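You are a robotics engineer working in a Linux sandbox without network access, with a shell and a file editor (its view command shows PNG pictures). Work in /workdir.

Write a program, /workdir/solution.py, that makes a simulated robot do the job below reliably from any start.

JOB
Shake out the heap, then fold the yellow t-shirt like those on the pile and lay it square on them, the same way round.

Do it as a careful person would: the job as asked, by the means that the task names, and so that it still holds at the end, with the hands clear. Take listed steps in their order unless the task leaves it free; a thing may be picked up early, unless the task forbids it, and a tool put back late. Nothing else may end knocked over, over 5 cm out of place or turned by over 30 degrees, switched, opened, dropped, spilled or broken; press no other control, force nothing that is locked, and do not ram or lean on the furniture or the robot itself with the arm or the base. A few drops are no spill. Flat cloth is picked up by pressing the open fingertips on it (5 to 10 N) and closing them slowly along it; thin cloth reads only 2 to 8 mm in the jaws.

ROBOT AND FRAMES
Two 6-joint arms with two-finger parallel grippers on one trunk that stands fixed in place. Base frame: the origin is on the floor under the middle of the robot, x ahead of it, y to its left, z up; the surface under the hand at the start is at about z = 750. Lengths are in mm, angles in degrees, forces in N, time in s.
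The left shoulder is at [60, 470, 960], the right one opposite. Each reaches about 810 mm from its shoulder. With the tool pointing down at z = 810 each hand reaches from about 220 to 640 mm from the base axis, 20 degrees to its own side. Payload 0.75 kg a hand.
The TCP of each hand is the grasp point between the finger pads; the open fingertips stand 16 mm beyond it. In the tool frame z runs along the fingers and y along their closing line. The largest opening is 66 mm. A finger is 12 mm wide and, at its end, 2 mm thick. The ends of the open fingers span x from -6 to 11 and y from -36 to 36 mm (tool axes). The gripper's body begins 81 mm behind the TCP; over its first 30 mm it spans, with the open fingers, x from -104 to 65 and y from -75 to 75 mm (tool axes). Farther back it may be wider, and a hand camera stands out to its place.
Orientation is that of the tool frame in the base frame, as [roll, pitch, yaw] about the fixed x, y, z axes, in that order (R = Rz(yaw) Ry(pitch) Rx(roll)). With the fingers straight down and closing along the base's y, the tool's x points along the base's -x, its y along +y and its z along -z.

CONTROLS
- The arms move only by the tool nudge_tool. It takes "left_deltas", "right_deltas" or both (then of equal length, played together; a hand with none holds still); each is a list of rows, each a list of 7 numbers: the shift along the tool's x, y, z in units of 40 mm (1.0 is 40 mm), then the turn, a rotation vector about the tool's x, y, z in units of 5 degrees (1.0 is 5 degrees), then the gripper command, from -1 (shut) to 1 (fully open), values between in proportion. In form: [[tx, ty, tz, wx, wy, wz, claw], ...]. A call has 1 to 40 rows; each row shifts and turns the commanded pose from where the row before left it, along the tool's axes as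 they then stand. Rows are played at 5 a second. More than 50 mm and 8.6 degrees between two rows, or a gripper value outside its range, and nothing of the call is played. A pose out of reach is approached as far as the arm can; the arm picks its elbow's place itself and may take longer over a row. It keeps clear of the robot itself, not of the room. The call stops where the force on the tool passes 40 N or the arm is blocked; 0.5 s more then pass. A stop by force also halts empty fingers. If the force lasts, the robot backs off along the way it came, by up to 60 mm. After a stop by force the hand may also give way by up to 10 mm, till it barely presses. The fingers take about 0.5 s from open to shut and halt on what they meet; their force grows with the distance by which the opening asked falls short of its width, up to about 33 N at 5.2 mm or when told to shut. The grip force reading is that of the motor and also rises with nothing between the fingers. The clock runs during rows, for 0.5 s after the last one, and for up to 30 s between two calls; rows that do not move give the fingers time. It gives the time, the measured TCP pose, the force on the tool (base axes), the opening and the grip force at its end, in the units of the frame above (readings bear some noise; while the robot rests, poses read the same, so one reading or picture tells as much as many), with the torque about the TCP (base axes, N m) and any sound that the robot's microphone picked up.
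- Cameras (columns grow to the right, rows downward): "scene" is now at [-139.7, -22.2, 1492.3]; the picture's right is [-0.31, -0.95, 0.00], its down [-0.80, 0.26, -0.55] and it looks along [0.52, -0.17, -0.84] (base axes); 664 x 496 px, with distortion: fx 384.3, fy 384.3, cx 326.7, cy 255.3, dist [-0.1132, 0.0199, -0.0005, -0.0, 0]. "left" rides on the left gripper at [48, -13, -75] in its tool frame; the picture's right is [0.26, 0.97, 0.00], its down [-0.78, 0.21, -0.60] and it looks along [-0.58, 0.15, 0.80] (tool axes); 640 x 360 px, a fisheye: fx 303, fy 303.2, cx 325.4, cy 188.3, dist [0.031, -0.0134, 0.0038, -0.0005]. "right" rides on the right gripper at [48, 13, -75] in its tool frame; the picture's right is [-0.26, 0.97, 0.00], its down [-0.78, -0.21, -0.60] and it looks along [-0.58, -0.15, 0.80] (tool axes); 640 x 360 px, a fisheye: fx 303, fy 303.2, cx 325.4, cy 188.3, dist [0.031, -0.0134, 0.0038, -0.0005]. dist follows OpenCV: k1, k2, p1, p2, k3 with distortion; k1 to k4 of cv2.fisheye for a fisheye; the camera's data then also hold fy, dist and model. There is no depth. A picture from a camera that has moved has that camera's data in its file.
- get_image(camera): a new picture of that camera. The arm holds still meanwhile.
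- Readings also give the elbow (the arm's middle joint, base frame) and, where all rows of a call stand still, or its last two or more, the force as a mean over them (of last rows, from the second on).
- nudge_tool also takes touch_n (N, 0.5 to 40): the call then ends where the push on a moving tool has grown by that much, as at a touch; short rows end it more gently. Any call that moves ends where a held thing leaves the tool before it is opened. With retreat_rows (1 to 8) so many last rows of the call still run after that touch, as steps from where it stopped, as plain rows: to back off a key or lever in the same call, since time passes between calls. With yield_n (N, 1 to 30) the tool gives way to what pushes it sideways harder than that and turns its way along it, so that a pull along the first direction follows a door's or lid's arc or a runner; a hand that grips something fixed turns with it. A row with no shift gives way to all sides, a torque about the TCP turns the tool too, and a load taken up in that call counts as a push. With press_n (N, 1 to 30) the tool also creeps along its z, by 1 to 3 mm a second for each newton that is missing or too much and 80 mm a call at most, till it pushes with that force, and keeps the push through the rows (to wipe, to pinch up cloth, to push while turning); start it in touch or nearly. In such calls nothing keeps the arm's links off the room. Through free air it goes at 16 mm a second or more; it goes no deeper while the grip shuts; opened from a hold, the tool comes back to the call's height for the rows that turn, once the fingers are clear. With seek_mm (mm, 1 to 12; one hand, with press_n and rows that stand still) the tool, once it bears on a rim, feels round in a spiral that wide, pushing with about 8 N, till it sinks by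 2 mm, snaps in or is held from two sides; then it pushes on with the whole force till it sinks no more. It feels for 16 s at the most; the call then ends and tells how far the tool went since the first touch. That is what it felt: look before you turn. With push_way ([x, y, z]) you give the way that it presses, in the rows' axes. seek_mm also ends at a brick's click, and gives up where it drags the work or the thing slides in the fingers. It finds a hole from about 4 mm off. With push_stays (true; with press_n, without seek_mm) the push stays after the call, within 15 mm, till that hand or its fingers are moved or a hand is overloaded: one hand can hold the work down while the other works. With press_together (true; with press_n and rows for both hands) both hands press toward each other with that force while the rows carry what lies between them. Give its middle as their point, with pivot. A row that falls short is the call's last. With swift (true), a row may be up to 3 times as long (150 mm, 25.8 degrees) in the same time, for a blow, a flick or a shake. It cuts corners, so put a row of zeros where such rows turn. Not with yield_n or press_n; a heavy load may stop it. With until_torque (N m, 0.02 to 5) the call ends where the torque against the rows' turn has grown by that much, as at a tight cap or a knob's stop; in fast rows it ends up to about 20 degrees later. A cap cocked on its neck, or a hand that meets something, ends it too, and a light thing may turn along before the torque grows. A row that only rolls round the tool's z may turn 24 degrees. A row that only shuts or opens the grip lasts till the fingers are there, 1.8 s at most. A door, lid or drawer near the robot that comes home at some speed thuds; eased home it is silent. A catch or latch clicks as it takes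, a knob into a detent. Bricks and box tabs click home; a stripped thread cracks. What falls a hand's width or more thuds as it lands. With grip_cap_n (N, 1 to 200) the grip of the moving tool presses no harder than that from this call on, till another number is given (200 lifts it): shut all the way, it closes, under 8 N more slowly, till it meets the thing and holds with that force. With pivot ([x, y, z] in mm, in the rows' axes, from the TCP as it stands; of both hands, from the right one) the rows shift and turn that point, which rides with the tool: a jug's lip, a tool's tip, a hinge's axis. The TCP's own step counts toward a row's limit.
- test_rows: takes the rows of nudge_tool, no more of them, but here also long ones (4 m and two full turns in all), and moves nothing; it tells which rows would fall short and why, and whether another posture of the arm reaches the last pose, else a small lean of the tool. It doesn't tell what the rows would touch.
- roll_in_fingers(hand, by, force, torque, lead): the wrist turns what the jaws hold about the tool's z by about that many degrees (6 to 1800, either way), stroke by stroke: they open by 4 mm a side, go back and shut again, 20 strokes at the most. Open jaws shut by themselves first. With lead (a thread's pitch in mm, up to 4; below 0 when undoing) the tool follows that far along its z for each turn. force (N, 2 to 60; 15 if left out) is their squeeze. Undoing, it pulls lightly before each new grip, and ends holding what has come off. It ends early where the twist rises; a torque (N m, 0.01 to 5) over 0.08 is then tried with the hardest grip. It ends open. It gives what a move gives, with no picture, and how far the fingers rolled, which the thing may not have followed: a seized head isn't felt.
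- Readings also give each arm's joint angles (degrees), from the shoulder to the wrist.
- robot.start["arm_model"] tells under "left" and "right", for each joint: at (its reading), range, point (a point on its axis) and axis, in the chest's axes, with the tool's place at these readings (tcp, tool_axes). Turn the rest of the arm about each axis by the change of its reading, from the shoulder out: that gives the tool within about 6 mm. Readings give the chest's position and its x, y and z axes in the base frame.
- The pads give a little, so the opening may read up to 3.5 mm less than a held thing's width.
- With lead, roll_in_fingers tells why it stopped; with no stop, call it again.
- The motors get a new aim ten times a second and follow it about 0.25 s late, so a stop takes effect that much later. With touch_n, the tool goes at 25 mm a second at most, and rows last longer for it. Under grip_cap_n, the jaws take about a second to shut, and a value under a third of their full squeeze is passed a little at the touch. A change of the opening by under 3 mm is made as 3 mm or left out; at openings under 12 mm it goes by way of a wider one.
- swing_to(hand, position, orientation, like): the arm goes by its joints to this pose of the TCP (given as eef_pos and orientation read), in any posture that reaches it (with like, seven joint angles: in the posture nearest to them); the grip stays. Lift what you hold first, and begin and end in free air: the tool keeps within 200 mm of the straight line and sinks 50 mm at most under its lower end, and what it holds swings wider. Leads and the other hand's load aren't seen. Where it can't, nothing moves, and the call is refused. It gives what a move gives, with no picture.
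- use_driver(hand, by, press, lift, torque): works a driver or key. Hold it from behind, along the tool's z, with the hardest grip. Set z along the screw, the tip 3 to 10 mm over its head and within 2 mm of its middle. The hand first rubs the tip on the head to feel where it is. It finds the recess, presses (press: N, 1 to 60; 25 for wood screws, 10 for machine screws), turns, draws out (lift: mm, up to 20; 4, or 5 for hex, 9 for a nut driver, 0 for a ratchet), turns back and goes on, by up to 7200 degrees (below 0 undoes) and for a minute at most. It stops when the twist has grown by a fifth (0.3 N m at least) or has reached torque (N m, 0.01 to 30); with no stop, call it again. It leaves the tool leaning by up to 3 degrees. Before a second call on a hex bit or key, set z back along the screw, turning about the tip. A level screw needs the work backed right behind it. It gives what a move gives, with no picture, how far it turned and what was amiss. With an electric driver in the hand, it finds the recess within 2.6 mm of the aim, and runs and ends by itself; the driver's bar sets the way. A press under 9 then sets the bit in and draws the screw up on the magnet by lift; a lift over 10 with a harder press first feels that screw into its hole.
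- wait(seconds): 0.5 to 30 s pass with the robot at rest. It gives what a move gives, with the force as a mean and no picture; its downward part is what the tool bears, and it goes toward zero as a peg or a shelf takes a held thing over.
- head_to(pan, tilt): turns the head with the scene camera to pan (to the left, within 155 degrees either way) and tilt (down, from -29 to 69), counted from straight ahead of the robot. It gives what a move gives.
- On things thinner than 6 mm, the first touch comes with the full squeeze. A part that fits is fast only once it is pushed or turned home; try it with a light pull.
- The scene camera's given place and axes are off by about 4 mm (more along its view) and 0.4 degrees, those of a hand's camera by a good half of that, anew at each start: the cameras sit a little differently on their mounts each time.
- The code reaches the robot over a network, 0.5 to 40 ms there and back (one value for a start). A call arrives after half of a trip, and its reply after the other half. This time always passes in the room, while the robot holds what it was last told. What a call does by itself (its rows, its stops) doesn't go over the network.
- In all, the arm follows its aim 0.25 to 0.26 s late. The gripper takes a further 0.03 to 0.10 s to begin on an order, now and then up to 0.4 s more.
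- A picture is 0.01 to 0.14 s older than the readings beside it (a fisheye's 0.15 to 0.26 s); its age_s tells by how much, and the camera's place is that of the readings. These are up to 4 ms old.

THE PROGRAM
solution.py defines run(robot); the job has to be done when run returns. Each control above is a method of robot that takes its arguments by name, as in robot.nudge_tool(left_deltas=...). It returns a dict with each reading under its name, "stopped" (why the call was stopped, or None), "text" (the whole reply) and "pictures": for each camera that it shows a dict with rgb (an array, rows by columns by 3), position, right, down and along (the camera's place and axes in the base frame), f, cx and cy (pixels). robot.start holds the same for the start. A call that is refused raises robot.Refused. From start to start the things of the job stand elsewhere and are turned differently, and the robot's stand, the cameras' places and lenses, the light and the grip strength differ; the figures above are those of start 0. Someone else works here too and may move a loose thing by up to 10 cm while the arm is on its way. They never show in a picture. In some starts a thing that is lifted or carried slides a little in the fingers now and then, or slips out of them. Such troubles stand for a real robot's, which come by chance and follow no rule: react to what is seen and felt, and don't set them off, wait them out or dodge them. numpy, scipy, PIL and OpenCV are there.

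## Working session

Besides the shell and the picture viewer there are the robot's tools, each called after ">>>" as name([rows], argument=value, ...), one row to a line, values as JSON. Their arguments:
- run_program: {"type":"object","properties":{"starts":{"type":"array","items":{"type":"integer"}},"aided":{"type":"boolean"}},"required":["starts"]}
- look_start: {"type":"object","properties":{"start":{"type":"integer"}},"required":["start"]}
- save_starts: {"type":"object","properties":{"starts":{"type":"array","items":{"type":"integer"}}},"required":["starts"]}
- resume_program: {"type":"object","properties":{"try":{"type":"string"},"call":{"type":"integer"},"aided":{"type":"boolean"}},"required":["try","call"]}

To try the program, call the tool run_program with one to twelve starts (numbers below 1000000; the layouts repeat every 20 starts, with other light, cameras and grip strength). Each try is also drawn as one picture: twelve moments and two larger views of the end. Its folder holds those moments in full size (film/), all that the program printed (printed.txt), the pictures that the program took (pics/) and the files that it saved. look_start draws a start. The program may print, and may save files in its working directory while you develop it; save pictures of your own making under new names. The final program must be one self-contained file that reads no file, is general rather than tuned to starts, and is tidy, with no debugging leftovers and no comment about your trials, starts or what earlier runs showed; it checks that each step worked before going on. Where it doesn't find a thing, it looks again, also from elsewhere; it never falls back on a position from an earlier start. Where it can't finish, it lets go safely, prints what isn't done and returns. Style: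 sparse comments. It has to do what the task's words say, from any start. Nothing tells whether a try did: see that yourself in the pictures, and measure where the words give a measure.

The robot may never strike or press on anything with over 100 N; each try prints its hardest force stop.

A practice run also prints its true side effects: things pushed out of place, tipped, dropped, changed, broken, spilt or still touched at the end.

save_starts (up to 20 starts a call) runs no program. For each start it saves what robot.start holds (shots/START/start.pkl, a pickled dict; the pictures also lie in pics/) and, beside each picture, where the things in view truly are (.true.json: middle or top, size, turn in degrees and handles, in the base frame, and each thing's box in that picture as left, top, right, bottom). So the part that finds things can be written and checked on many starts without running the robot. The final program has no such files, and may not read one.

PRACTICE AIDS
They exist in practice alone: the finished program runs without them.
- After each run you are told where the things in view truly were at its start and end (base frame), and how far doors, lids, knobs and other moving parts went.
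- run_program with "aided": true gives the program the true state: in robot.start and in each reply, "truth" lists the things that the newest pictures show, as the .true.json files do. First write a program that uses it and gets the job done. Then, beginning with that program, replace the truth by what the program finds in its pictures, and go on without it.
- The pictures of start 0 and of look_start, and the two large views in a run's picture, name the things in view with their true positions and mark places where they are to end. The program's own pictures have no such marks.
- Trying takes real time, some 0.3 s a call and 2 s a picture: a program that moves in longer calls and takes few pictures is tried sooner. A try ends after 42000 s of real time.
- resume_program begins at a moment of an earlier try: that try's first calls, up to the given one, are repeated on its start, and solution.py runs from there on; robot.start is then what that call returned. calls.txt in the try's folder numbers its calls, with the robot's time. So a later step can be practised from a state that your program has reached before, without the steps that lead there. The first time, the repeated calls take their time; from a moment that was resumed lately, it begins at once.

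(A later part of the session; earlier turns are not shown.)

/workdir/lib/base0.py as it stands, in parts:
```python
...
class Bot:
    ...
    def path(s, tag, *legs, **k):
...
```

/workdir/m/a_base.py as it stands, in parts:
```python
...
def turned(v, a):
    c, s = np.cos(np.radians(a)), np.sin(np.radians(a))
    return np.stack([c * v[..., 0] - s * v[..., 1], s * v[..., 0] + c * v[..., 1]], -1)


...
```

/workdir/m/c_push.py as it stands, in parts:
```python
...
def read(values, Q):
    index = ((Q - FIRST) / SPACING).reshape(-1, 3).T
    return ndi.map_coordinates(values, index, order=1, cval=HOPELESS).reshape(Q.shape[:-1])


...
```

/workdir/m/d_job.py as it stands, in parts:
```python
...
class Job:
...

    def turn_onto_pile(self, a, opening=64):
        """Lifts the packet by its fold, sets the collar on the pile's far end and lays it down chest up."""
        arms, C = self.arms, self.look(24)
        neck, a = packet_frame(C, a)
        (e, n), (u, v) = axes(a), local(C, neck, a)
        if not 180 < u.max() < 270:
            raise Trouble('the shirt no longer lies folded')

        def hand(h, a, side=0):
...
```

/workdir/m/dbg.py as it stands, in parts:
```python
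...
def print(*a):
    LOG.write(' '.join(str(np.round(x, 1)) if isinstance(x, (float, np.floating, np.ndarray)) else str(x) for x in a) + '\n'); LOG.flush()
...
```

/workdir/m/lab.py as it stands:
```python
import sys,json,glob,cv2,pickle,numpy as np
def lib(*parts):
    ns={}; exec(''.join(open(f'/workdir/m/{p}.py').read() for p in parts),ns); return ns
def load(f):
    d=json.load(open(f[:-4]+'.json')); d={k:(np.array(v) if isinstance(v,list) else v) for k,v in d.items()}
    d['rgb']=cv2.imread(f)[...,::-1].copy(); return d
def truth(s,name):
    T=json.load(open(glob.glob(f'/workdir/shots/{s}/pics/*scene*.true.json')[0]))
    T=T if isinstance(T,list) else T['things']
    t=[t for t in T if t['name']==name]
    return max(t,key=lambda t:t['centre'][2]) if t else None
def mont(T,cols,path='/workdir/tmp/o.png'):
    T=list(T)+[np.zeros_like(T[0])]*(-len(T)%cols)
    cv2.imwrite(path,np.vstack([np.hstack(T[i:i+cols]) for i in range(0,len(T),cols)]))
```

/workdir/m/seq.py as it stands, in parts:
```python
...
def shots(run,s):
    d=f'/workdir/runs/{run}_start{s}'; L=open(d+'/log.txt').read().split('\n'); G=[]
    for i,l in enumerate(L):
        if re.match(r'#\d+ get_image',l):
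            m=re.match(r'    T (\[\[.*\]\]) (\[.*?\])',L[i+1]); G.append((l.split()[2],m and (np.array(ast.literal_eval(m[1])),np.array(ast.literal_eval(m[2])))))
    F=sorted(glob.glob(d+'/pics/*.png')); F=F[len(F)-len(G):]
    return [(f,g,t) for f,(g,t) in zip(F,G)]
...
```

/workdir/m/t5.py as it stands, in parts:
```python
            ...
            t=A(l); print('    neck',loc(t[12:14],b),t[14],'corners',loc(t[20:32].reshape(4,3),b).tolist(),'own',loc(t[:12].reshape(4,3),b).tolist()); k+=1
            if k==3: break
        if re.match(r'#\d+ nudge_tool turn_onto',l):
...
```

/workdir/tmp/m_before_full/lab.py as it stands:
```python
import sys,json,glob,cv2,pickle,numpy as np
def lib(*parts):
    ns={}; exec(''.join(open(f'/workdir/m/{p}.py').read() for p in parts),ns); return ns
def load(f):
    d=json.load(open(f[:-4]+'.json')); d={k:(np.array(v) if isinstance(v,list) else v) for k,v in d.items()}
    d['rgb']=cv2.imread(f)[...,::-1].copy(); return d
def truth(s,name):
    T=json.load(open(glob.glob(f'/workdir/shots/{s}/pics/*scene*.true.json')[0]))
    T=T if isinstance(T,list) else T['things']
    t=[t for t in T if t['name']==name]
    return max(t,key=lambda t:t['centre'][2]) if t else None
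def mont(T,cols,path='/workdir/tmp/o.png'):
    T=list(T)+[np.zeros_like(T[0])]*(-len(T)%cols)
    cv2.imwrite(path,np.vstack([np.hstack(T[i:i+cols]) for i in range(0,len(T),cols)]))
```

```bash
cd /workdir; cat > m/strokes.py <<'EOF'
import sys,re,glob,numpy as np
sys.path.insert(0,'/workdir/m')
from lab import lib
n=lib('a_base'); turned,wrap,dirv=n['turned'],n['wrap'],n['dirv']
A=lambda s:np.array(re.findall(r'-?\d+\.?\d*(?:e[-+]\d+)?',s),float)
rows=[];D=[]
for d in sorted(sum([glob.glob(f'/workdir/runs/{r}_start*') for r in sys.argv[1:]],[])):
    L=open(d+'/log.txt').read().split('\n')
    for i,l in enumerate(L):
        if l.startswith('goal'):
            p=A(l.split('plan')[1]); K0,K1,off=p[:3],p[3:6],p[6]
            b0=A(L[i-1]); calls=[]
            for j in range(i+1,min(i+80,len(L))):
                m=L[j]
                if m.startswith('board'): b1=A(m); break
                if re.match(r'#\d+ nudge_tool stroke',m):
                    calls.append(('F' if 'passed its limit' in m else '',A(next(x for x in L[j+1:] if x.startswith('    r [')))))
            t=K1[2]-K0[2]; want=np.r_[K1[:2]+turned(b0[:2]-K0[:2],t),b0[2]+t]; e=b1[:3]-want; ee=turned(e[:2],-K1[2])
            D.append([*ee,e[2],t])
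            print(f"{d.split('/')[-1]:12s} {l.split()[1]:5s} off {off:3.0f} len {np.linalg.norm(K1[:2]-K0[:2]):3.0f} turn {t:3.0f} from {b0[:3].round().astype(int).tolist()} want {want.round().astype(int).tolist()} | err along {ee[0]:3.0f} across {ee[1]:3.0f} turn {e[2]:3.0f} | "+' '.join(f"{st}{a[2]-750:.0f}/{a[5]:.0f}/{a[8]:.0f}" for st,a in calls[:-1]))
EOF
python3 m/strokes.py 037
```

```text
037_start100 near  off  92 len 194 turn  33 from [395, -421, -10] want [378, -285, 24] | err along   1 across  -5 turn  -2 | 4/1/4 4/1/2 3/0/1
037_start100 back  off 111 len 193 turn -32 from [382, -282, 22] want [398, -419, -10] | err along   5 across   1 turn   1 | 9/6/4 1/-2/-2 1/-2/-2
037_start102 aside off 133 len  57 turn  10 from [418, -325, -32] want [382, -309, -22] | err along  16 across  -5 turn  -3 | 7/4/3 2/-1/1 2/-1/1
037_start102 aside off  60 len 153 turn  25 from [369, -298, -24] want [392, -191, 0] | err along   6 across  -5 turn  -2 | 4/1/3 3/0/3 4/1/2
037_start102 aside off 143 len 174 turn  10 from [397, -185, -1] want [409, -354, 9] | err along  -5 across   3 turn   0 | 10/7/3 2/-1/-4 2/-1/-3
037_start102 near  off  99 len 110 turn   0 from [411, -349, 9] want [394, -240, 9] | err along  11 across  -4 turn  -2 | 4/1/3 2/-1/-1 2/-1/-1
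037_start102 near  off 138 len  42 turn   7 from [396, -229, 7] want [402, -258, 14] | err along  -6 across  -1 turn   0 | 9/6/3 2/-1/-4 2/-1/-3
037_start102 back  off 118 len 153 turn -25 from [399, -252, 14] want [401, -362, -11] | err along  12 across   1 turn  -2 | 2/-1/12 2/-1/6 2/-1/8
037_start102 back  off  80 len  33 turn  -4 from [400, -374, -12] want [408, -346, -16] | err along  -1 across  -6 turn  -2 | 4/1/3 3/0/10 3/0/10
037_start105 aside off 137 len  70 turn  11 from [443, -306, -4] want [444, -356, 7] | err along  -0 across  -1 turn   2 | 9/6/2 1/-2/-3 1/-2/-4
037_start105 near  off  98 len 111 turn  15 from [443, -356, 9] want [417, -269, 24] | err along  -4 across   0 turn   0 | 4/1/3 4/1/2 3/0/1
037_start105 back  off 107 len  83 turn -13 from [419, -273, 24] want [439, -330, 12] | err along   6 across  -3 turn   0 | 0/-3/6 1/-2/7 0/-3/8
037_start106 aside off 153 len  69 turn  11 from [486, -312, -27] want [467, -358, -16] | err along  13 across  -2 turn   1 | 6/3/4 1/-2/-1 1/-2/-1
037_start106 near  off 160 len  61 turn  -3 from [461, -370, -15] want [404, -354, -18] | err along   9 across  -6 turn  -6 | 9/6/14 10/7/8 10/7/8
037_start106 near  off 140 len  28 turn   5 from [397, -345, -24] want [378, -339, -18] | err along  16 across  -2 turn  -1 | 4/1/3 0/-3/1 -1/-4/1
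037_start106 near  off  70 len 135 turn  19 from [364, -332, -20] want [383, -225, 0] | err along  -4 across  -7 turn  -4 | 2/-1/11 4/-2/2
037_start106 near  off 147 len  86 turn  12 from [390, -229, -4] want [392, -299, 8] | err along  11 across  -2 turn  -0 | 6/3/3 1/-2/0 1/-2/-2
037_start106 near  off  90 len  70 turn   0 from [391, -310, 7] want [382, -241, 7] | err along  -4 across  -6 turn  -3 | 1/-2/4 1/-2/2
037_start106 back  off 127 len 153 turn -25 from [388, -244, 4] want [373, -352, -21] | err along   7 across  -2 turn  -2 | 1/-2/8 2/-1/7 2/-1/6
037_start106 back  off  69 len  93 turn   5 from [368, -358, -22] want [399, -273, -18] | err along -90 across   4 turn  -5 | 3/0/3 F2/-1/1
037_start106 back  off  69 len  93 turn   5 from [368, -358, -22] want [399, -273, -18] | err along -90 across   4 turn  -5 | 3/0/4 F2/-1/3
037_start106 back  off  69 len  93 turn   5 from [368, -358, -22] want [399, -273, -18] | err along -90 across   4 turn  -5 | 3/0/4 F2/-1/1
037_start106 back  off  69 len  93 turn   5 from [368, -358, -22] want [399, -273, -18] | err along -63 across   1 turn  -6 | 2/-1/7 F2/-2/-2
037_start106 back  off  63 len  72 turn   5 from [379, -333, -24] want [403, -268, -18] | err along -68 across   0 turn  -5 | 2/-1/7 F2/-2/-3
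037_start106 back  off  63 len  72 turn   5 from [380, -332, -24] want [404, -267, -18] | err along -71 across   2 turn  -5 | 3/0/3 F2/-1/2
037_start108 near  off 130 len  98 turn  17 from [478, -335, -4] want [485, -403, 14] | err along  17 across  -8 turn  -4 | 9/6/3 1/-2/-3 2/-1/-4
037_start108 near  off 106 len 171 turn  24 from [481, -422, 9] want [431, -292, 33] | err along  -1 across  -9 turn  -6 | 1/-2/3 -2/-5/0 -1/-4/0
037_start108 back  off 102 len  97 turn -16 from [439, -288, 27] want [461, -354, 11] | err along   3 across  -1 turn  -4 | 8/5/3 4/1/2 2/-1/0
037_start112 aside off 110 len 150 turn   0 from [426, -232, 28] want [495, -365, 28] | err along   4 across   7 turn   2 | 9/6/3 1/-2/-1 1/-2/-1
037_start112 near  off 120 len 110 turn   0 from [503, -366, 30] want [448, -271, 30] | err along  -2 across   3 turn   2 | 1/-2/2 1/-2/1 1/-2/-1
037_start112 back  off 111 len  51 turn  -3 from [446, -274, 32] want [421, -232, 29] | err along   0 across   1 turn   2 | 2/-1/2 1/-2/1 1/-2/-1
037_start114 near  off 116 len 205 turn -12 from [372, -438, 10] want [360, -239, -2] | err along  -0 across  -7 turn  -2 | 6/3/3 2/-1/-2 2/-1/0
037_start114 back  off 145 len 205 turn  11 from [367, -239, -5] want [368, -439, 6] | err along   2 across  -1 turn   0 | 4/1/6 3/0/0 3/0/0
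037_start115 aside off  96 len  80 turn   0 from [485, -300, 30] want [526, -369, 30] | err along   6 across  -2 turn  -2 | 9/6/3 2/-1/1 2/-1/0
037_start115 near  off 120 len 120 turn   0 from [527, -375, 29] want [469, -270, 29] | err along   5 across  -7 turn  -4 | 5/2/4 0/-3/2 0/-3/2
037_start115 back  off 107 len  45 turn   4 from [473, -262, 26] want [491, -299, 30] | err along  -1 across   2 turn   0 | 2/-1/8 2/-1/6 2/-1/10
037_start116 aside off  78 len  56 turn   9 from [500, -350, -14] want [506, -310, -5] | err along  -8 across   7 turn   2 | 6/3/7 6/2/7 6/2/7
037_start116 aside off 130 len  70 turn  12 from [499, -318, -4] want [502, -367, 8] | err along   2 across   2 turn   2 | 10/7/2 2/-1/-2 2/-1/-2
037_start116 near  off 101 len 144 turn  15 from [505, -369, 10] want [466, -245, 25] | err along   2 across  10 turn   4 | 4/1/7 5/2/3 5/2/6
037_start116 near  off 106 len  21 turn   2 from [456, -248, 28] want [467, -264, 30] | err along  -1 across  -2 turn   1 | 8/5/2 2/-1/2 2/-1/0
037_start116 near  off 100 len  67 turn  -7 from [465, -265, 32] want [494, -318, 24] | err along   3 across   1 turn   2 | 9/6/2 1/-2/0 1/-2/0
037_start116 near  off 113 len  82 turn  -5 from [496, -320, 27] want [463, -247, 22] | err along   3 across   4 turn   4 | 5/2/10 6/3/8 6/3/7
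037_start116 near  off 109 len  33 turn   3 from [458, -246, 26] want [472, -273, 29] | err along  -2 across   1 turn   2 | 7/4/3 2/-1/1 2/-1/1
037_start116 near  off  98 len  62 turn  -9 from [471, -271, 32] want [493, -316, 22] | err along   6 across   3 turn   2 | 4/1/2 1/-2/2 1/-2/3
037_start116 near  off 109 len  80 turn   0 from [498, -321, 24] want [465, -248, 24] | err along   0 across   3 turn   4 | 4/1/6 5/2/7
037_start116 back  off 103 len 168 turn -27 from [462, -249, 28] want [493, -365, 2] | err along  -0 across   1 turn   4 | 5/2/3 3/0/4 3/0/5
037_start118 aside off 142 len  42 turn   7 from [504, -330, -18] want [497, -359, -10] | err along   7 across   1 turn   0 | 9/6/3 -1/-4/-5 -1/-4/-3
037_start118 near  off  83 len  99 turn  10 from [496, -366, -10] want [504, -276, 0] | err along   0 across  -3 turn  -1 | 5/2/2 4/1/4 4/1/6
037_start118 near  off 132 len 139 turn  23 from [507, -276, -1] want [525, -373, 22] | err along  11 across  -2 turn   1 | 9/6/3 0/-3/-4 0/-3/-3
037_start118 near  off 115 len 134 turn   7 from [527, -384, 23] want [470, -267, 30] | err along  -4 across  -2 turn  -2 | 2/-1/3 2/-1/2 2/-1/-2
037_start118 back  off 100 len 140 turn -22 from [475, -269, 28] want [506, -366, 6] | err along  -5 across -16 turn  -2 | 0/-3/8 1/-2/7 1/-2/8
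037_start118 back  off  97 len  56 turn  -9 from [490, -362, 4] want [490, -322, -4] | err along  16 across  -7 turn  -5 | 2/-1/6 2/-1/8 2/-1/6
```

```bash
cd /workdir; sed -i 's/if k==3: break/if k==6: break/' m/t5.py; python3 -W ignore m/t5.py 037 | sed -E 's/corners.*own/own/' | cut -c1-150 | awk '/^==/{k=0} /neck \[/{k++; if(k==3) next} {print}' | grep -v "^==.*xx"; python3 - <<'EOF'
import sys,re; sys.path.insert(0,'/workdir/m')
from seq import *
T=[]
for s in '100,102,108,112,115,118'.split(','):
    S=shots('037',s); I=[i for i,q in enumerate(S) if q[1].startswith('turn_onto_pile') and q[1].endswith('.s')][-5:]
    for i in [I[1],I[3],I[4],I[-1]+1]:
        im=cv2.imread(S[i][0])[40:380,240:600]; im=cv2.resize(im,None,fx=.75,fy=.75,interpolation=cv2.INTER_AREA); cv2.putText(im,s,(4,14),0,.5,(255,0,0),2); T.append(im)
mont(T,8)
EOF
```

```text
== 037_start100 board [ 387. -280.   22.] seen err [-5  0] held [198.9  64.2 204.2 -64. ] err [-1.7  1.3  3.6  5.1] | true neck in packet [13  0] corn
         [110 363] z 1038 lag [0 2] -11 w 6.6 | [ 67 230] z 1043 lag [0 0] -11 w 7.3
         [132  78] z 1037 lag [0 0] 3 w 6.3 | [139 -54] z 1042 lag [1 7] 3 w 7.0
    neck [137   5] 868.0 own [[116, 77], [124, -69], [121, -35], [127, 44]]
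         [127  74] z 1011 lag [-4 -2] -4 w 6.3 | [139 -58] z 1010 lag [2 7] -10 w 7.0
    neck [146   8] 839.0 own [[106, 77], [126, -69], [120, -37], [123, 42]]
         [76 75] z 965 lag [-4 -1] -1 w 6.3 | [ 84 -60] z 964 lag [1 5] -7 w 7.0
    neck [106   4] 805.0 own [[41, 74], [74, -75], [68, -42], [71, 42]]
         [-2 76] z 886 lag [ 2 -1] 0 w 6.3 | [ -5 -61] z 891 lag [1 4] -3 w 7.0
         [-49  76] z 828 lag [ 3 -1] 2 w 6.3 | [-47 -58] z 831 lag [3 5] 2 w 7.0
    neck [105  -6] 805.0 own [[28, 80], [-3, -88], [9, -47], [10, 39]]
         [-123   79] z 916 lag [3 2] -24 w 63.7 | [-125  -58] z 935 lag [1 4] -5 w 64.4
    neck [104  -5] 805.0 own [[28, 80], [-3, -88], [9, -47], [11, 40]]
== 037_start102 board [ 406. -257.   14.] seen err [-6  7] held [205.4  63.9 203.  -63.9] err [ 6.9 -3.1  4.3  7. ] | true neck in packet [ 12 -13] co
         [ 68 345] z 1043 lag [0 2] -12 w 7.9 | [ 30 215] z 1044 lag [-4  0] -9 w 7.9
         [138  81] z 1045 lag [0 2] 4 w 7.5 | [137 -51] z 1046 lag [-1  2] 8 w 7.7
    neck [139 -11] 862.0 own [[124, 70], [121, -59], [116, -31], [133, 42]]
         [139  80] z 1016 lag [1 3] -3 w 7.5 | [139 -51] z 1009 lag [-1  3] -5 w 7.7
    neck [142  -6] 826.0 own [[130, 75], [122, -58], [118, -30], [138, 46]]
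         [83 78] z 969 lag [-1  1] -1 w 7.5 | [ 85 -53] z 960 lag [0 2] -5 w 7.7
    neck [119 -12] 782.0 own [[85, 76], [85, -65], [70, -34], [87, 47]]
         [-4 79] z 884 lag [1 3] -4 w 7.5 | [ -2 -51] z 891 lag [0 3] -1 w 7.7
         [-46  79] z 828 lag [5 2] -3 w 7.5 | [-46 -50] z 831 lag [2 5] 4 w 7.7
    neck [120 -19] 800.0 own [[71, 84], [55, -72], [20, -33], [58, 43]]
         [-122   80] z 912 lag [4 3] -28 w 64.2 | [-128  -53] z 938 lag [-5  3] -2 w 63.8
    neck [120 -19] 798.0 own [[72, 85], [56, -72], [20, -33], [59, 43]]
== 037_start105 board [ 410. -273.   25.] seen err [ 8 -4] held [208.8  59.5 210.8 -56.1] err [-1.9 -0.6 -2.5  1.7] | true neck in packet [-3 -4] corn
         [ 96 355] z 1046 lag [-1  0] -12 w 8.2 | [ 50 234] z 1052 lag [-4 -1] -9 w 7.6
         [146  69] z 1047 lag [0 1] 3 w 7.9 | [141 -53] z 1048 lag [-3  7] 3 w 7.3
    neck [157  -1] 851.0 own [[112, 44], [133, -63], [119, -28], [132, 47]]
         [146  64] z 1024 lag [3 1] 0 w 7.9 | [144 -57] z 1026 lag [-2  7] -1 w 7.3
    neck [165  -2] 828.0 own [[111, 40], [137, -66], [123, -31], [133, 43]]
         [86 65] z 969 lag [-1  0] -5 w 7.9 | [ 91 -57] z 968 lag [1 6] -8 w 7.3
    neck [123   2] 777.0 own [[51, 40], [85, -56], [70, -25], [71, 44]]
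         [ 3 67] z 889 lag [2 1] -4 w 7.9 | [ -3 -57] z 891 lag [0 4] -6 w 7.3
         [-37  66] z 831 lag [13 -1] 0 w 7.9 | [-47 -56] z 830 lag [2 5] -3 w 7.3
    neck [124  -4] 793.0 own [[33, 47], [27, -67], [47, -24], [15, 41]]
         [-118   67] z 906 lag [5 0] -34 w 64.4 | [-128  -55] z 934 lag [-3  5] -6 w 64.0
    neck [122   3] 794.0 own [[32, 49], [28, -67], [46, -24], [13, 42]]
== 037_start106 board [ 397. -241.    4.] seen err [-9 -2] held [201.1  68.1 202.2 -61.8] err [5.6 1.3 7.9 3.5] | true neck in packet [17  2] corners 
         [  1 328] z 1040 lag [1 3] -11 w 6.6 | [-10 182] z 1042 lag [-4 -1] -10 w 7.0
         [134  80] z 1033 lag [-1  0] -3 w 6.3 | [135 -57] z 1032 lag [-1  5] -5 w 7.0
    neck [141  -2] 856.0 own [[115, 86], [112, -51], [126, -31], [100, 41]]
         [134  77] z 1026 lag [-2 -1] 4 w 6.3 | [136 -60] z 1022 lag [-2  5] -4 w 7.0
    neck [145  -1] 847.0 own [[118, 85], [115, -51], [128, -32], [102, 41]]
         [79 77] z 961 lag [-3 -1] -13 w 6.3 | [ 85 -65] z 972 lag [ 0 -1] -5 w 7.0
    neck [111 -18] 806.0 own [[57, 78], [64, -64], [80, -44], [45, 25]]
         [ 0 82] z 900 lag [2 2] 1 w 6.1 | [ -4 -63] z 891 lag [ 0 -1] 0 w 7.0
         [-46  81] z 822 lag [5 2] -4 w 6.1 | [-45 -61] z 832 lag [3 2] 5 w 7.0
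    neck [100  -8] 805.0 own [[47, 96], [37, -45], [15, -29], [-14, 37]]
         [-123   84] z 919 lag [2 4] -21 w 63.8 | [-128  -62] z 934 lag [-5 -1] -6 w 63.4
    neck [99 -8] 805.0 own [[45, 98], [37, -45], [15, -30], [-15, 37]]
== 037_start108 board [ 427. -288.   27.] seen err [11 -5] held [211.3  69.  216.2 -66.9] err [-2.1  1.9 -5.3  0.6] | true neck in packet [ 1 -5] corn
         [110 348] z 1049 lag [-1  2] -12 w 6.1 | [ 34 215] z 1055 lag [-2 -1] -11 w 7.6
         [147  81] z 1046 lag [0 1] -1 w 5.8 | [144 -61] z 1050 lag [0 8] -1 w 7.4
    neck [154  17] 855.0 own [[101, 74], [129, -62], [132, -34], [129, 97]]
         [147  78] z 1025 lag [0 1] -5 w 5.8 | [147 -69] z 1037 lag [1 4] 1 w 7.4
    neck [153   1] 837.0 own [[102, 65], [129, -78], [133, -48], [129, 89]]
         [90 74] z 983 lag [-1  0] 4 w 5.8 | [ 90 -68] z 975 lag [3 5] -9 w 7.4
    neck [119  24] 792.0 own [[41, 67], [75, -65], [78, -35], [70, 88]]
         [ 1 78] z 882 lag [0 1] -4 w 5.8 | [ -9 -68] z 896 lag [0 5] -4 w 7.4
         [-43  74] z 831 lag [ 4 -1] 1 w 5.8 | [-53 -69] z 830 lag [2 6] 0 w 7.4
    neck [120  21] 800.0 own [[8, 66], [47, -86], [39, -44], [19, 82]]
         [-126   77] z 911 lag [-3  3] -29 w 63.7 | [-131  -71] z 932 lag [0 4] -8 w 64.1
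    neck [121  20] 798.0 own [[8, 66], [47, -86], [39, -44], [21, 83]]
== 037_start112 board [ 438. -276.   32.] seen err [ 8 -3] held [207.7  55.5 214.1 -55. ] err [ 8.8 -6.3 -2.2  5.7] | true neck in packet [ 1 -7] corn
         [118 353] z 1048 lag [-1  1] -10 w 7.5 | [ 63 258] z 1066 lag [-2  2] 1 w 7.1
         [152  55] z 1038 lag [ 2 -1] -4 w 7.1 | [147 -53] z 1048 lag [0 0] -2 w 7.0
    neck [166 -41] 841.0 own [[108, 8], [114, -83], [120, -30], [120, 45]]
         [150  56] z 1026 lag [2 0] -4 w 7.1 | [148 -51] z 1034 lag [2 1] 0 w 7.0
    neck [170 -38] 828.0 own [[108, 11], [118, -82], [122, -28], [120, 48]]
         [91 55] z 983 lag [-1 -2] 3 w 7.3 | [ 95 -50] z 974 lag [6 2] -9 w 6.8
    neck [130 -15] 781.0 own [[47, 14], [74, -69], [76, -17], [59, 53]]
         [ 8 55] z 882 lag [ 1 -1] -4 w 7.1 | [ -4 -50] z 892 lag [4 2] -7 w 6.8
         [-29  59] z 833 lag [11 -6] 3 w 7.3 | [-48 -49] z 829 lag [5 4] -4 w 6.8
    neck [124 -21] 789.0 own [[25, 16], [0, -70], [59, -25], [43, 46]]
         [-113   54] z 913 lag [ 3 -1] -27 w 64.4 | [-129  -49] z 932 lag [0 4] -8 w 63.8
    neck [119 -13] 799.0 own [[21, 18], [-2, -71], [53, -25], [41, 47]]
== 037_start114 board [ 376. -239.   -4.] seen err [-9 -1] held [200.7  70.4 204.  -75.3] err [11.5 -0.4  7.9  0.9] | true neck in packet [14  3] corn
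         [-42 332] z 1042 lag [-2  4] -9 w 7.6 | [-32 166] z 1038 lag [ 1 -3] -16 w 7.2
         [142  83] z 1036 lag [-1  3] 0 w 6.5 | [137 -78] z 1031 lag [1 0] -8 w 7.2
    neck [134   4] 842.0 own [[127, 70], [105, -74], [117, -73], [128, 49]]
         [143  81] z 1024 lag [0 2] 5 w 6.5 | [136 -79] z 1022 lag [2 0] -8 w 7.2
    neck [140  -3] 831.0 own [[129, 64], [111, -80], [120, -77], [129, 45]]
         [91 83] z 957 lag [2 2] -14 w 6.5 | [ 83 -81] z 975 lag [ 2 -3] -6 w 7.2
    neck [122 -28] 780.0 own [[88, 54], [55, -93], [69, -87], [82, 43]]
         [ 0 85] z 903 lag [-1  2] 3 w 6.5 | [ -7 -79] z 891 lag [ 2 -4] -2 w 7.2
         [-32  88] z 827 lag [9 3] 4 w 6.8 | [-49 -76] z 831 lag [ 5 -3] 3 w 7.2
    neck [119 -14] 800.0 own [[76, 72], [32, -99], [4, -80], [13, 50]]
         [-114   91] z 923 lag [3 5] -17 w 63.7 | [-130  -78] z 933 lag [-1 -6] -7 w 64.4
    neck [117  -7] 804.0 own [[75, 76], [33, -99], [3, -80], [6, 52]]
== 037_start115 board [ 472. -262.   25.] seen err [1 0] held [206.5  62.4 207.4 -63.1] err [ 7.  -2.8  4.4  7.8] | true neck in packet [12  3] corner
         [ 60 346] z 1045 lag [-1  4] -11 w 6.8 | [ -2 228] z 1047 lag [-1  0] -10 w 7.3
         [143  71] z 1040 lag [0 0] -1 w 6.5 | [143 -58] z 1043 lag [-4 -1] 1 w 7.2
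    neck [169  -6] 847.0 own [[125, 69], [141, -80], [141, -29], [145, 41]]
         [143  72] z 1028 lag [0 1] 2 w 6.5 | [148 -56] z 1030 lag [-2  2] 6 w 7.2
    neck [166  -4] 833.0 own [[120, 71], [143, -73], [143, -26], [142, 43]]
         [89 70] z 979 lag [1 0] 2 w 6.5 | [ 95 -57] z 978 lag [0 1] 3 w 7.0
    neck [122   1] 783.0 own [[77, 83], [77, -72], [89, -25], [97, 52]]
         [-1 70] z 884 lag [0 1] -1 w 6.5 | [  2 -58] z 881 lag [-1  3] -5 w 7.0
         [-41  66] z 832 lag [ 6 -2] 5 w 6.6 | [-43 -57] z 827 lag [-1  5] -4 w 7.0
    neck [127   4] 788.0 own [[68, 108], [65, -80], [65, -26], [30, 52]]
         [-118   66] z 918 lag [ 4 -1] -22 w 64.1 | [-122  -58] z 934 lag [-4  4] -6 w 63.7
    neck [121  23] 796.0 own [[51, 113], [70, -79], [65, -24], [4, 72]]
== 037_start116 board [ 456. -248.   28.] seen err [ 5 -4] held [215.8  61.6 216.1 -57.5] err [-1.9 -2.2 -3.6  3.1] | true neck in packet [ 6 -7] corn
         [ 71 353] z 1056 lag [1 2] -9 w 6.8 | [ 21 235] z 1059 lag [-1  2] -7 w 8.7
         [142  68] z 1054 lag [ 2 -2] 3 w 6.5 | [144 -49] z 1052 lag [2 8] 1 w 8.4
    neck [164  -6] 859.0 own [[122, 32], [130, -68], [134, -15], [152, 69]]
         [140  69] z 1028 lag [2 0] -3 w 6.5 | [141 -50] z 1029 lag [ 1 10] -4 w 8.4
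    neck [160  -9] 833.0 own [[118, 32], [126, -72], [130, -18], [147, 69]]
         [78 68] z 979 lag [-1  0] -1 w 6.5 | [ 87 -52] z 981 lag [6 8] -1 w 8.0
    neck [120  -8] 784.0 own [[57, 35], [62, -65], [71, -18], [79, 74]]
         [-9 64] z 892 lag [ 1 -2] 0 w 6.5 | [-13 -55] z 885 lag [2 7] -7 w 8.0
         [-55  62] z 830 lag [ 6 -4] 4 w 6.5 | [-53 -55] z 829 lag [7 7] -4 w 8.4
    neck [121 -10] 796.0 own [[54, 52], [59, -64], [15, -12], [43, 76]]
         [-130   65] z 912 lag [ 6 -1] -28 w 63.8 | [-135  -60] z 931 lag [0 2] -9 w 63.8
    neck [118  -2] 802.0 own [[51, 54], [59, -62], [14, -11], [39, 78]]
== 037_start118 board [ 471. -269.   29.] seen err [ 3 -1] held [205.6  60.7 207.8 -59.7] err [-0.2 -0.6  2.4  4.3] | true neck in packet [ 4 -3] corn
         [ 73 354] z 1046 lag [-1  2] -10 w 7.0 | [ 11 239] z 1048 lag [-3  1] -10 w 8.4
         [140  71] z 1041 lag [-1  0] 1 w 7.0 | [143 -53] z 1045 lag [-1  7] 2 w 7.9
    neck [175 -11] 849.0 own [[124, 61], [144, -51], [147, -38], [142, 78]]
         [139  68] z 1027 lag [-3  1] 4 w 7.0 | [142 -61] z 1026 lag [-3  4] 2 w 7.9
    neck [169 -16] 831.0 own [[126, 60], [137, -62], [140, -48], [145, 75]]
         [85 67] z 972 lag [-1  0] -2 w 7.0 | [ 89 -58] z 977 lag [0 7] 3 w 7.9
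    neck [119 -25] 780.0 own [[60, 61], [78, -57], [76, -33], [83, 75]]
         [ 1 70] z 888 lag [2 2] -2 w 7.0 | [ -2 -59] z 881 lag [0 4] -5 w 7.9
         [-43  71] z 834 lag [ 7 -2] 6 w 7.0 | [-46 -57] z 829 lag [0 6] -3 w 7.9
    neck [122 -22] 791.0 own [[49, 83], [58, -75], [40, -31], [41, 73]]
         [-119   70] z 909 lag [6 0] -31 w 63.8 | [-124  -56] z 934 lag [-3  5] -6 w 64.1
    neck [122 -22] 790.0 own [[50, 82], [60, -74], [41, -32], [42, 72]]
```

View /workdir/tmp/o.png

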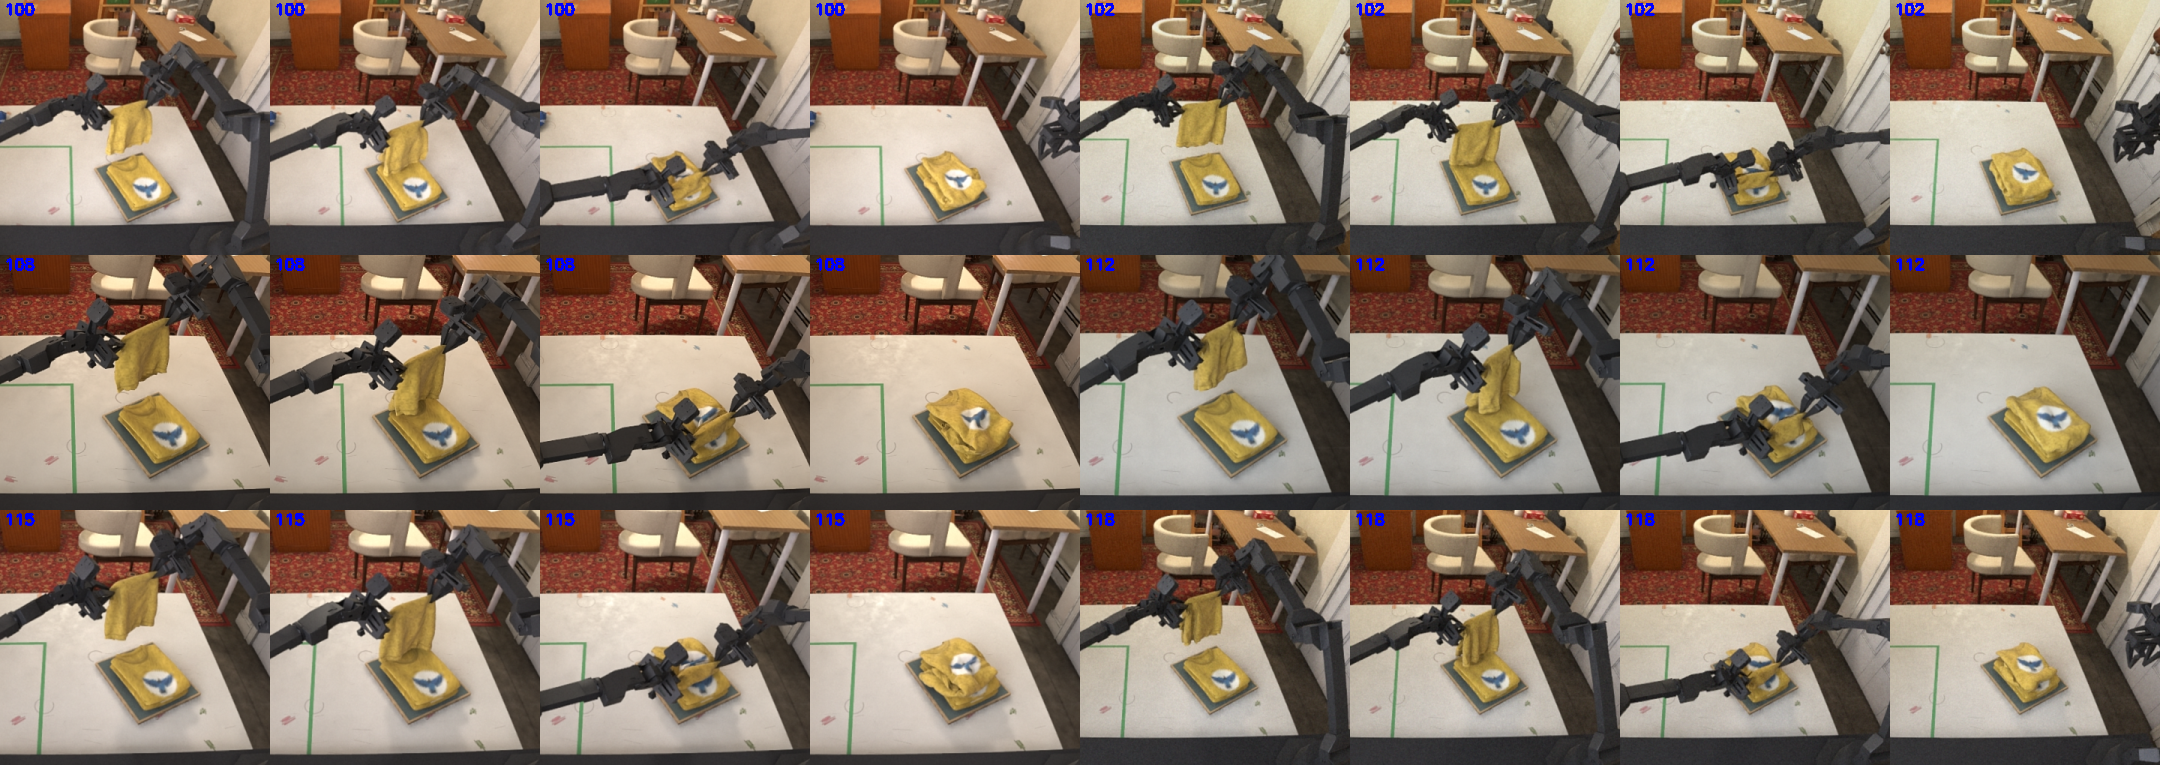

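```bash
cd /workdir; ls; ls m; wc -l m/*.py; cat m/build.py
```

```text
lib
m
pics
runs
shots
solution.py
start0
tmp
a_base.py
all.py
b2_board.py
b_vis.py
build.py
c_push.py
c_push_036.bak
c_push_037.bak
c_push_new.bak
d_job.py
d_job_029.bak
d_job_032.bak
d_job_034.bak
d_job_036.bak
d_job_037.bak
dbg.py
dry.py
dry6.py
dry7.py
dry8.py
dry9.py
fake.py
hang.py
hang2.py
lab.py
lay.py
pic.py
r_fold.py
r_probe.py
r_push.py
r_push2.py
r_t5.py
raw.py
reg.py
res.py
seq.py
sk.py
st.py
strokes.py
t5.py
t_back.py
t_board.py
t_board2.py
t_flat.py
t_plan.py
t_reg.py
t_table.py
t_tilt.py
t_tip.py
tv.py
x10.py
x11.py
x6.py
x7.py
x8.py
x9.py
   234 m/a_base.py
     9 m/all.py
    53 m/b2_board.py
   268 m/b_vis.py
     8 m/build.py
   141 m/c_push.py
   487 m/d_job.py
    57 m/dbg.py
    35 m/dry.py
    19 m/dry6.py
    20 m/dry7.py
    19 m/dry8.py
    19 m/dry9.py
    23 m/fake.py
    28 m/hang.py
    26 m/hang2.py
    14 m/lab.py
     8 m/lay.py
    21 m/pic.py
   106 m/r_fold.py
    14 m/r_probe.py
    18 m/r_push.py
    34 m/r_push2.py
     8 m/r_t5.py
    15 m/raw.py
    45 m/reg.py
    38 m/res.py
    29 m/seq.py
    18 m/sk.py
    13 m/st.py
    20 m/strokes.py
    20 m/t5.py
    11 m/t_back.py
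    16 m/t_board.py
    11 m/t_board2.py
    15 m/t_flat.py
    29 m/t_plan.py
    21 m/t_reg.py
    15 m/t_table.py
    20 m/t_tilt.py
    26 m/t_tip.py
    15 m/tv.py
   135 m/x10.py
   133 m/x11.py
   106 m/x6.py
   105 m/x7.py
    81 m/x8.py
   130 m/x9.py
  2736 total
import sys
parts=['a_base','b_vis','b2_board','c_push','d_job']
T=[open(f'/workdir/m/{p}.py').read() for p in parts]
if sys.argv[1]=='final':
    s='\n'.join(l for l in ''.join(T).split('\n') if not l.endswith('#D'))
else:
    s=''.join(T[:-1])+open('/workdir/m/dbg.py').read()+T[-1]+''.join('\n'+open(f).read() for f in sys.argv[2:])
open('/workdir/solution.py','w').write(s)
```

```bash
cd /workdir; cat m/a_base.py
```

```text
"""Shakes out a heaped t-shirt, folds it and lays it on the pile."""
import re

import cv2
import numpy as np
from scipy import ndimage as ndi
from scipy.optimize import least_squares
from scipy.spatial.transform import Rotation as Rot

TABLE, PILE_TOP = 750, 804
HANDS = ('left', 'right')
SIDE = {'left': 1, 'right': -1}
SHOULDER = {h: np.array([60., 470 * SIDE[h], 960]) for h in HANDS}
TIP, WRIST = 16, 216
HAND_BODY = np.array([[x, s * y, -97] for x, y in ((-104, 25), (-30, 75), (30, 75), (65, 25)) for s in (-1, 1)])


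class Trouble(Exception):
    pass


# ---------------------------------------------------------------- geometry

def dirv(a):
    return np.array([np.cos(np.radians(a)), np.sin(np.radians(a))])


def axes(a):
    return dirv(a), dirv(a + 90)


def heading(v):
    return np.degrees(np.arctan2(v[1], v[0]))


def wrap(a, period=360):
    return (a + period / 2) % period - period / 2


def turned(v, a):
    c, s = np.cos(np.radians(a)), np.sin(np.radians(a))
    return np.stack([c * v[..., 0] - s * v[..., 1], s * v[..., 0] + c * v[..., 1]], -1)


def v3(xy, z=0):
    return np.array([xy[0], xy[1], z], float)


def rot(axis, deg):
    return Rot.from_rotvec(np.asarray(axis, float) * np.radians(deg)).as_matrix()


def blend(R0, R1, f):
    return Rot.from_rotvec(Rot.from_matrix(R1 @ R0.T).as_rotvec() * f).as_matrix() @ R0


def tool(a, pitch, side=0):
    """Fingers leaning toward heading a and closing across it, then tipped sideways."""
    return rot(v3(dirv(a)), side) @ rot([0, 0, 1], a) @ rot([0, -1, 0], pitch) @ np.diag([-1., 1, -1])


def sideways(h, a, tilt, roll):
    """Fingers leaning in from the hand's own side of an axis a; they close across that axis at roll 0 and 180."""
    return tool(a - SIDE[h] * 90, tilt) @ rot([0, 0, 1], SIDE[h] * (90 - roll))


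def dipped(R, inward, deg):
    """R tipped so that its outer fingertip sinks and the inner one rises."""
    axis = np.cross(R[:, 1] * np.sign(R[:2, 1] @ inward), [0, 0, 1])
    return rot(axis / np.linalg.norm(axis), deg) @ R


def radial(h, p):
    return heading(np.asarray(p)[:2] - SHOULDER[h][:2])


def reachable(h, p, R):
    """Whether fingertip poses are clear of the joints' limits, the straight wrist and the robot's platform."""
    z = R[..., 2]
    w = p - WRIST * z - SHOULDER[h]
    d = np.linalg.norm(w, axis=-1)
    turn, rise = np.arctan2(w[..., 1], w[..., 0]), np.arcsin(w[..., 2] / d)
    bend = np.arccos(np.minimum(d / 606, 1))
    fore = np.stack([np.cos(rise - bend) * np.cos(turn), np.cos(rise - bend) * np.sin(turn), np.sin(rise - bend)], -1)
    across = np.stack([-np.sin(turn), np.cos(turn), 0 * turn], -1)
    hinge = np.cross(fore, z)
    pitch = np.degrees(np.arccos((fore * z).sum(-1).clip(-1, 1)))
    twist = np.degrees(np.arctan2((z * across).sum(-1), (hinge * across).sum(-1)))
    roll = np.degrees(np.arctan2((hinge * R[..., 0]).sum(-1), (hinge * R[..., 1]).sum(-1)))
    body = np.asarray(p)[..., None, :] + HAND_BODY @ np.swapaxes(R, -1, -2)
    clear = ((body[..., 0] > 188) | (body[..., 2] > 860)).all(-1) & ((w[..., 0] > 160) | (w[..., 2] > -70))
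    return ((d < 596) & (d > 170) & (np.degrees(rise + bend) > 11) & (pitch > 12) & (pitch < 120)
            & (abs(twist) < 130) & (abs(roll) < 168) & clear)


LEANS = np.array([np.eye(3)] + [rot(v3(dirv(a)), t) for t in range(2, 72, 2) for a in range(0, 360, 10)])


def fit(h, p, R, opening=None):
    """The reachable pose at p, or just short of it, whose orientation is nearest to R."""
    for short in range(0, 31, 3):
        q = np.array(p, float) - v3(short * dirv(radial(h, p)))
        ok = reachable(h, q, LEANS @ R)
        if ok.any():
            if short: print('SHORT', h, short, np.array(p, float))  #D
            return q, LEANS[ok.argmax()] @ R, opening
    raise Trouble('a place is out of reach')


def distance(h, p):
    return np.linalg.norm(np.asarray(p)[..., :2] - SHOULDER[h][:2], axis=-1)


def outward(h, p, pitch=0, opening=None):
    """A pose at p that leans away from the shoulder, by pitch if the arm can."""
    options = np.array([tool(radial(h, p), t) for t in sorted(range(75), key=lambda t: abs(t - pitch))])
    return fit(h, p, options[reachable(h, np.array(p, float), options).argmax()], opening)


# ---------------------------------------------------------------- arms

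class Arms:
    """Moves the fingertips through poses (place, orientation, opening) in the base frame."""

    def __init__(self, robot):
        self.robot, self.state = robot, robot.start
        self.aim = {h: self.pose(h) for h in HANDS}
        self.opening = {h: self.width(h) for h in HANDS}
        self.adrift = set()

    def pose(self, h):
        R = Rot.from_euler('xyz', self.state[h + '_orientation'], degrees=True).as_matrix()
        return self.state[h + '_eef_pos'] + TIP * R[:, 2], R

    def lag(self, h):
        return self.pose(h)[0] - self.aim[h][0]

    def width(self, h):
        return self.state[h + '_gripper_width']

    def picture(self, camera='scene'):
        return self.robot.get_image(camera=camera)['pictures'][camera]

    def steps(self, h, goal, count):
        (p0, R0), (p1, R1, opening) = self.aim[h], goal
        w0, w1 = self.opening[h], self.opening[h] if opening is None else opening
        for k in np.arange(1, count + 1) / count:
            (p, R), after = self.aim[h], (p0 + k * (p1 - p0), blend(R0, R1, k))
            self.aim[h], self.opening[h] = after, w0 + k * (w1 - w0)
            shift = R.T @ (after[0] - p - TIP * (after[1][:, 2] - R[:, 2]))
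            turn = np.degrees(Rot.from_matrix(R.T @ after[1]).as_rotvec())
            row = [*(shift / 40).tolist(), *(turn / 5).tolist(), float(np.clip(self.opening[h] / 33 - 1, -1, 1))]
            yield row, (*after, self.opening[h])

    def move(self, *legs, swift=False, touching=False, **feel):
        """A leg gives each hand a pose or a function for one, and may give its least 'rows' or its longest 'step'."""
        used = [h for h in HANDS if any(h in leg for leg in legs)]
        plan, scale = {h: [] for h in used}, 3 if swift else 1
        for leg in legs:
            goals = {h: leg.get(h, (*self.aim[h], None)) for h in used}
            goals = {h: g(self, h) if callable(g) else g for h, g in goals.items()}
            count = leg.get('rows', 1)
            for h, (p, R, _) in goals.items():
                p0, R0 = self.aim[h]
                way = np.linalg.norm(p - p0 - TIP * (R[:, 2] - R0[:, 2]))
                turn = np.degrees(Rot.from_matrix(R0.T @ R).magnitude())
                count = max(count, way / leg.get('step', 46 * scale), turn / (8.3 * scale))
            for h in used:
                plan[h] += self.steps(h, goals[h], int(np.ceil(count - 1e-6)))
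        for i in range(0, len(plan[used[0]]), 40):
            rows = {h + '_deltas': [row for row, _ in plan[h][i:i + 40]] for h in used}
            self.state = self.robot.nudge_tool(swift=swift, **rows, **feel)
            stop = self.state['stopped'] or ''
            short = re.search(r'out of reach.*?row (\d+).*?short by ([\d.]+)', self.state['text'])
            if not stop and not short:
                continue
            done = i + int((re.findall(r'in row (\d+)', stop) or [short[1] if short else 1])[0]) - 1
            for h in used:
                self.aim[h], self.opening[h] = self.pose(h), plan[h][done][1][2]
            self.adrift.update(used)
            if touching and stop:
                return
            if stop and 'left the tool' not in stop or short and float(short[2]) > 45:
                raise Trouble(stop or 'a move fell short')
            rest = [{h: plan[h][k][1] for h in used} for k in range(done + bool(short), len(plan[used[0]]))]
            return rest and self.move(*rest, swift=swift, touching=touching, **feel)

    def holds(self, h):
        return self.opening[h] == 0 and self.width(h) > 0.6

    def softness(self, h):
        """Millimetres the hand yields upward per newton."""
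        return 0.35 + 1.0 * (max(0, distance(h, self.aim[h][0]) - 400) / 300) ** 2

    def press(self, hands, force=10):
        for _ in range(10):
            missing = {h: force - max(self.state[h + '_contact_force'][2], 2) for h in hands}
            down = {h: v3(-0.25 * dirv(radial(h, self.aim[h][0])), -1) for h in hands}
            leg = {h: by(down[h] * (f + 1) * self.softness(h)) for h, f in missing.items() if f > 2}
            if not leg:
                return
            self.move(leg, touching=True)
        raise Trouble('the fingers found nothing to press on')

    def park(self, hands=HANDS):
        rest = {h: (np.array([290., SIDE[h] * 500, 1030]), tool(-SIDE[h] * 10, 0), 46) for h in hands}
        for h in sorted(self.adrift & set(hands)):
            p, R, _ = rest[h]
            self.state = self.robot.swing_to(
                hand=h, position=(p - TIP * R[:, 2]).tolist(), like=[0, 0, 0, 95, 0, 85, 0],
                orientation=Rot.from_matrix(R).as_euler('xyz', degrees=True).tolist())
            self.aim[h] = p, R
            self.adrift.remove(h)
        self.move(rest, swift=True)

    def withdraw(self, hands=HANDS):
        """Lets go and parks; a hand that is held up tries again after the other one."""
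        self.move(each(by((0, 0, 4), 32), hands, rows=2), touching=True)
        for h in [*hands, *hands]:
            if self.aim[h][0][2] < 870:
                self.move({h: by(v3(-20 * dirv(radial(h, self.aim[h][0])), 90), back=40)}, touching=True)
        self.park(hands)


def by(shift=(0, 0, 0), opening=None, back=0):
    def goal(arms, h):
        p, R = arms.aim[h]
        return fit(h, p + shift - back * R[:, 2], R, opening)
    return goal


def each(goal, hands=HANDS, **options):
    return dict({h: goal for h in hands}, **options)
```

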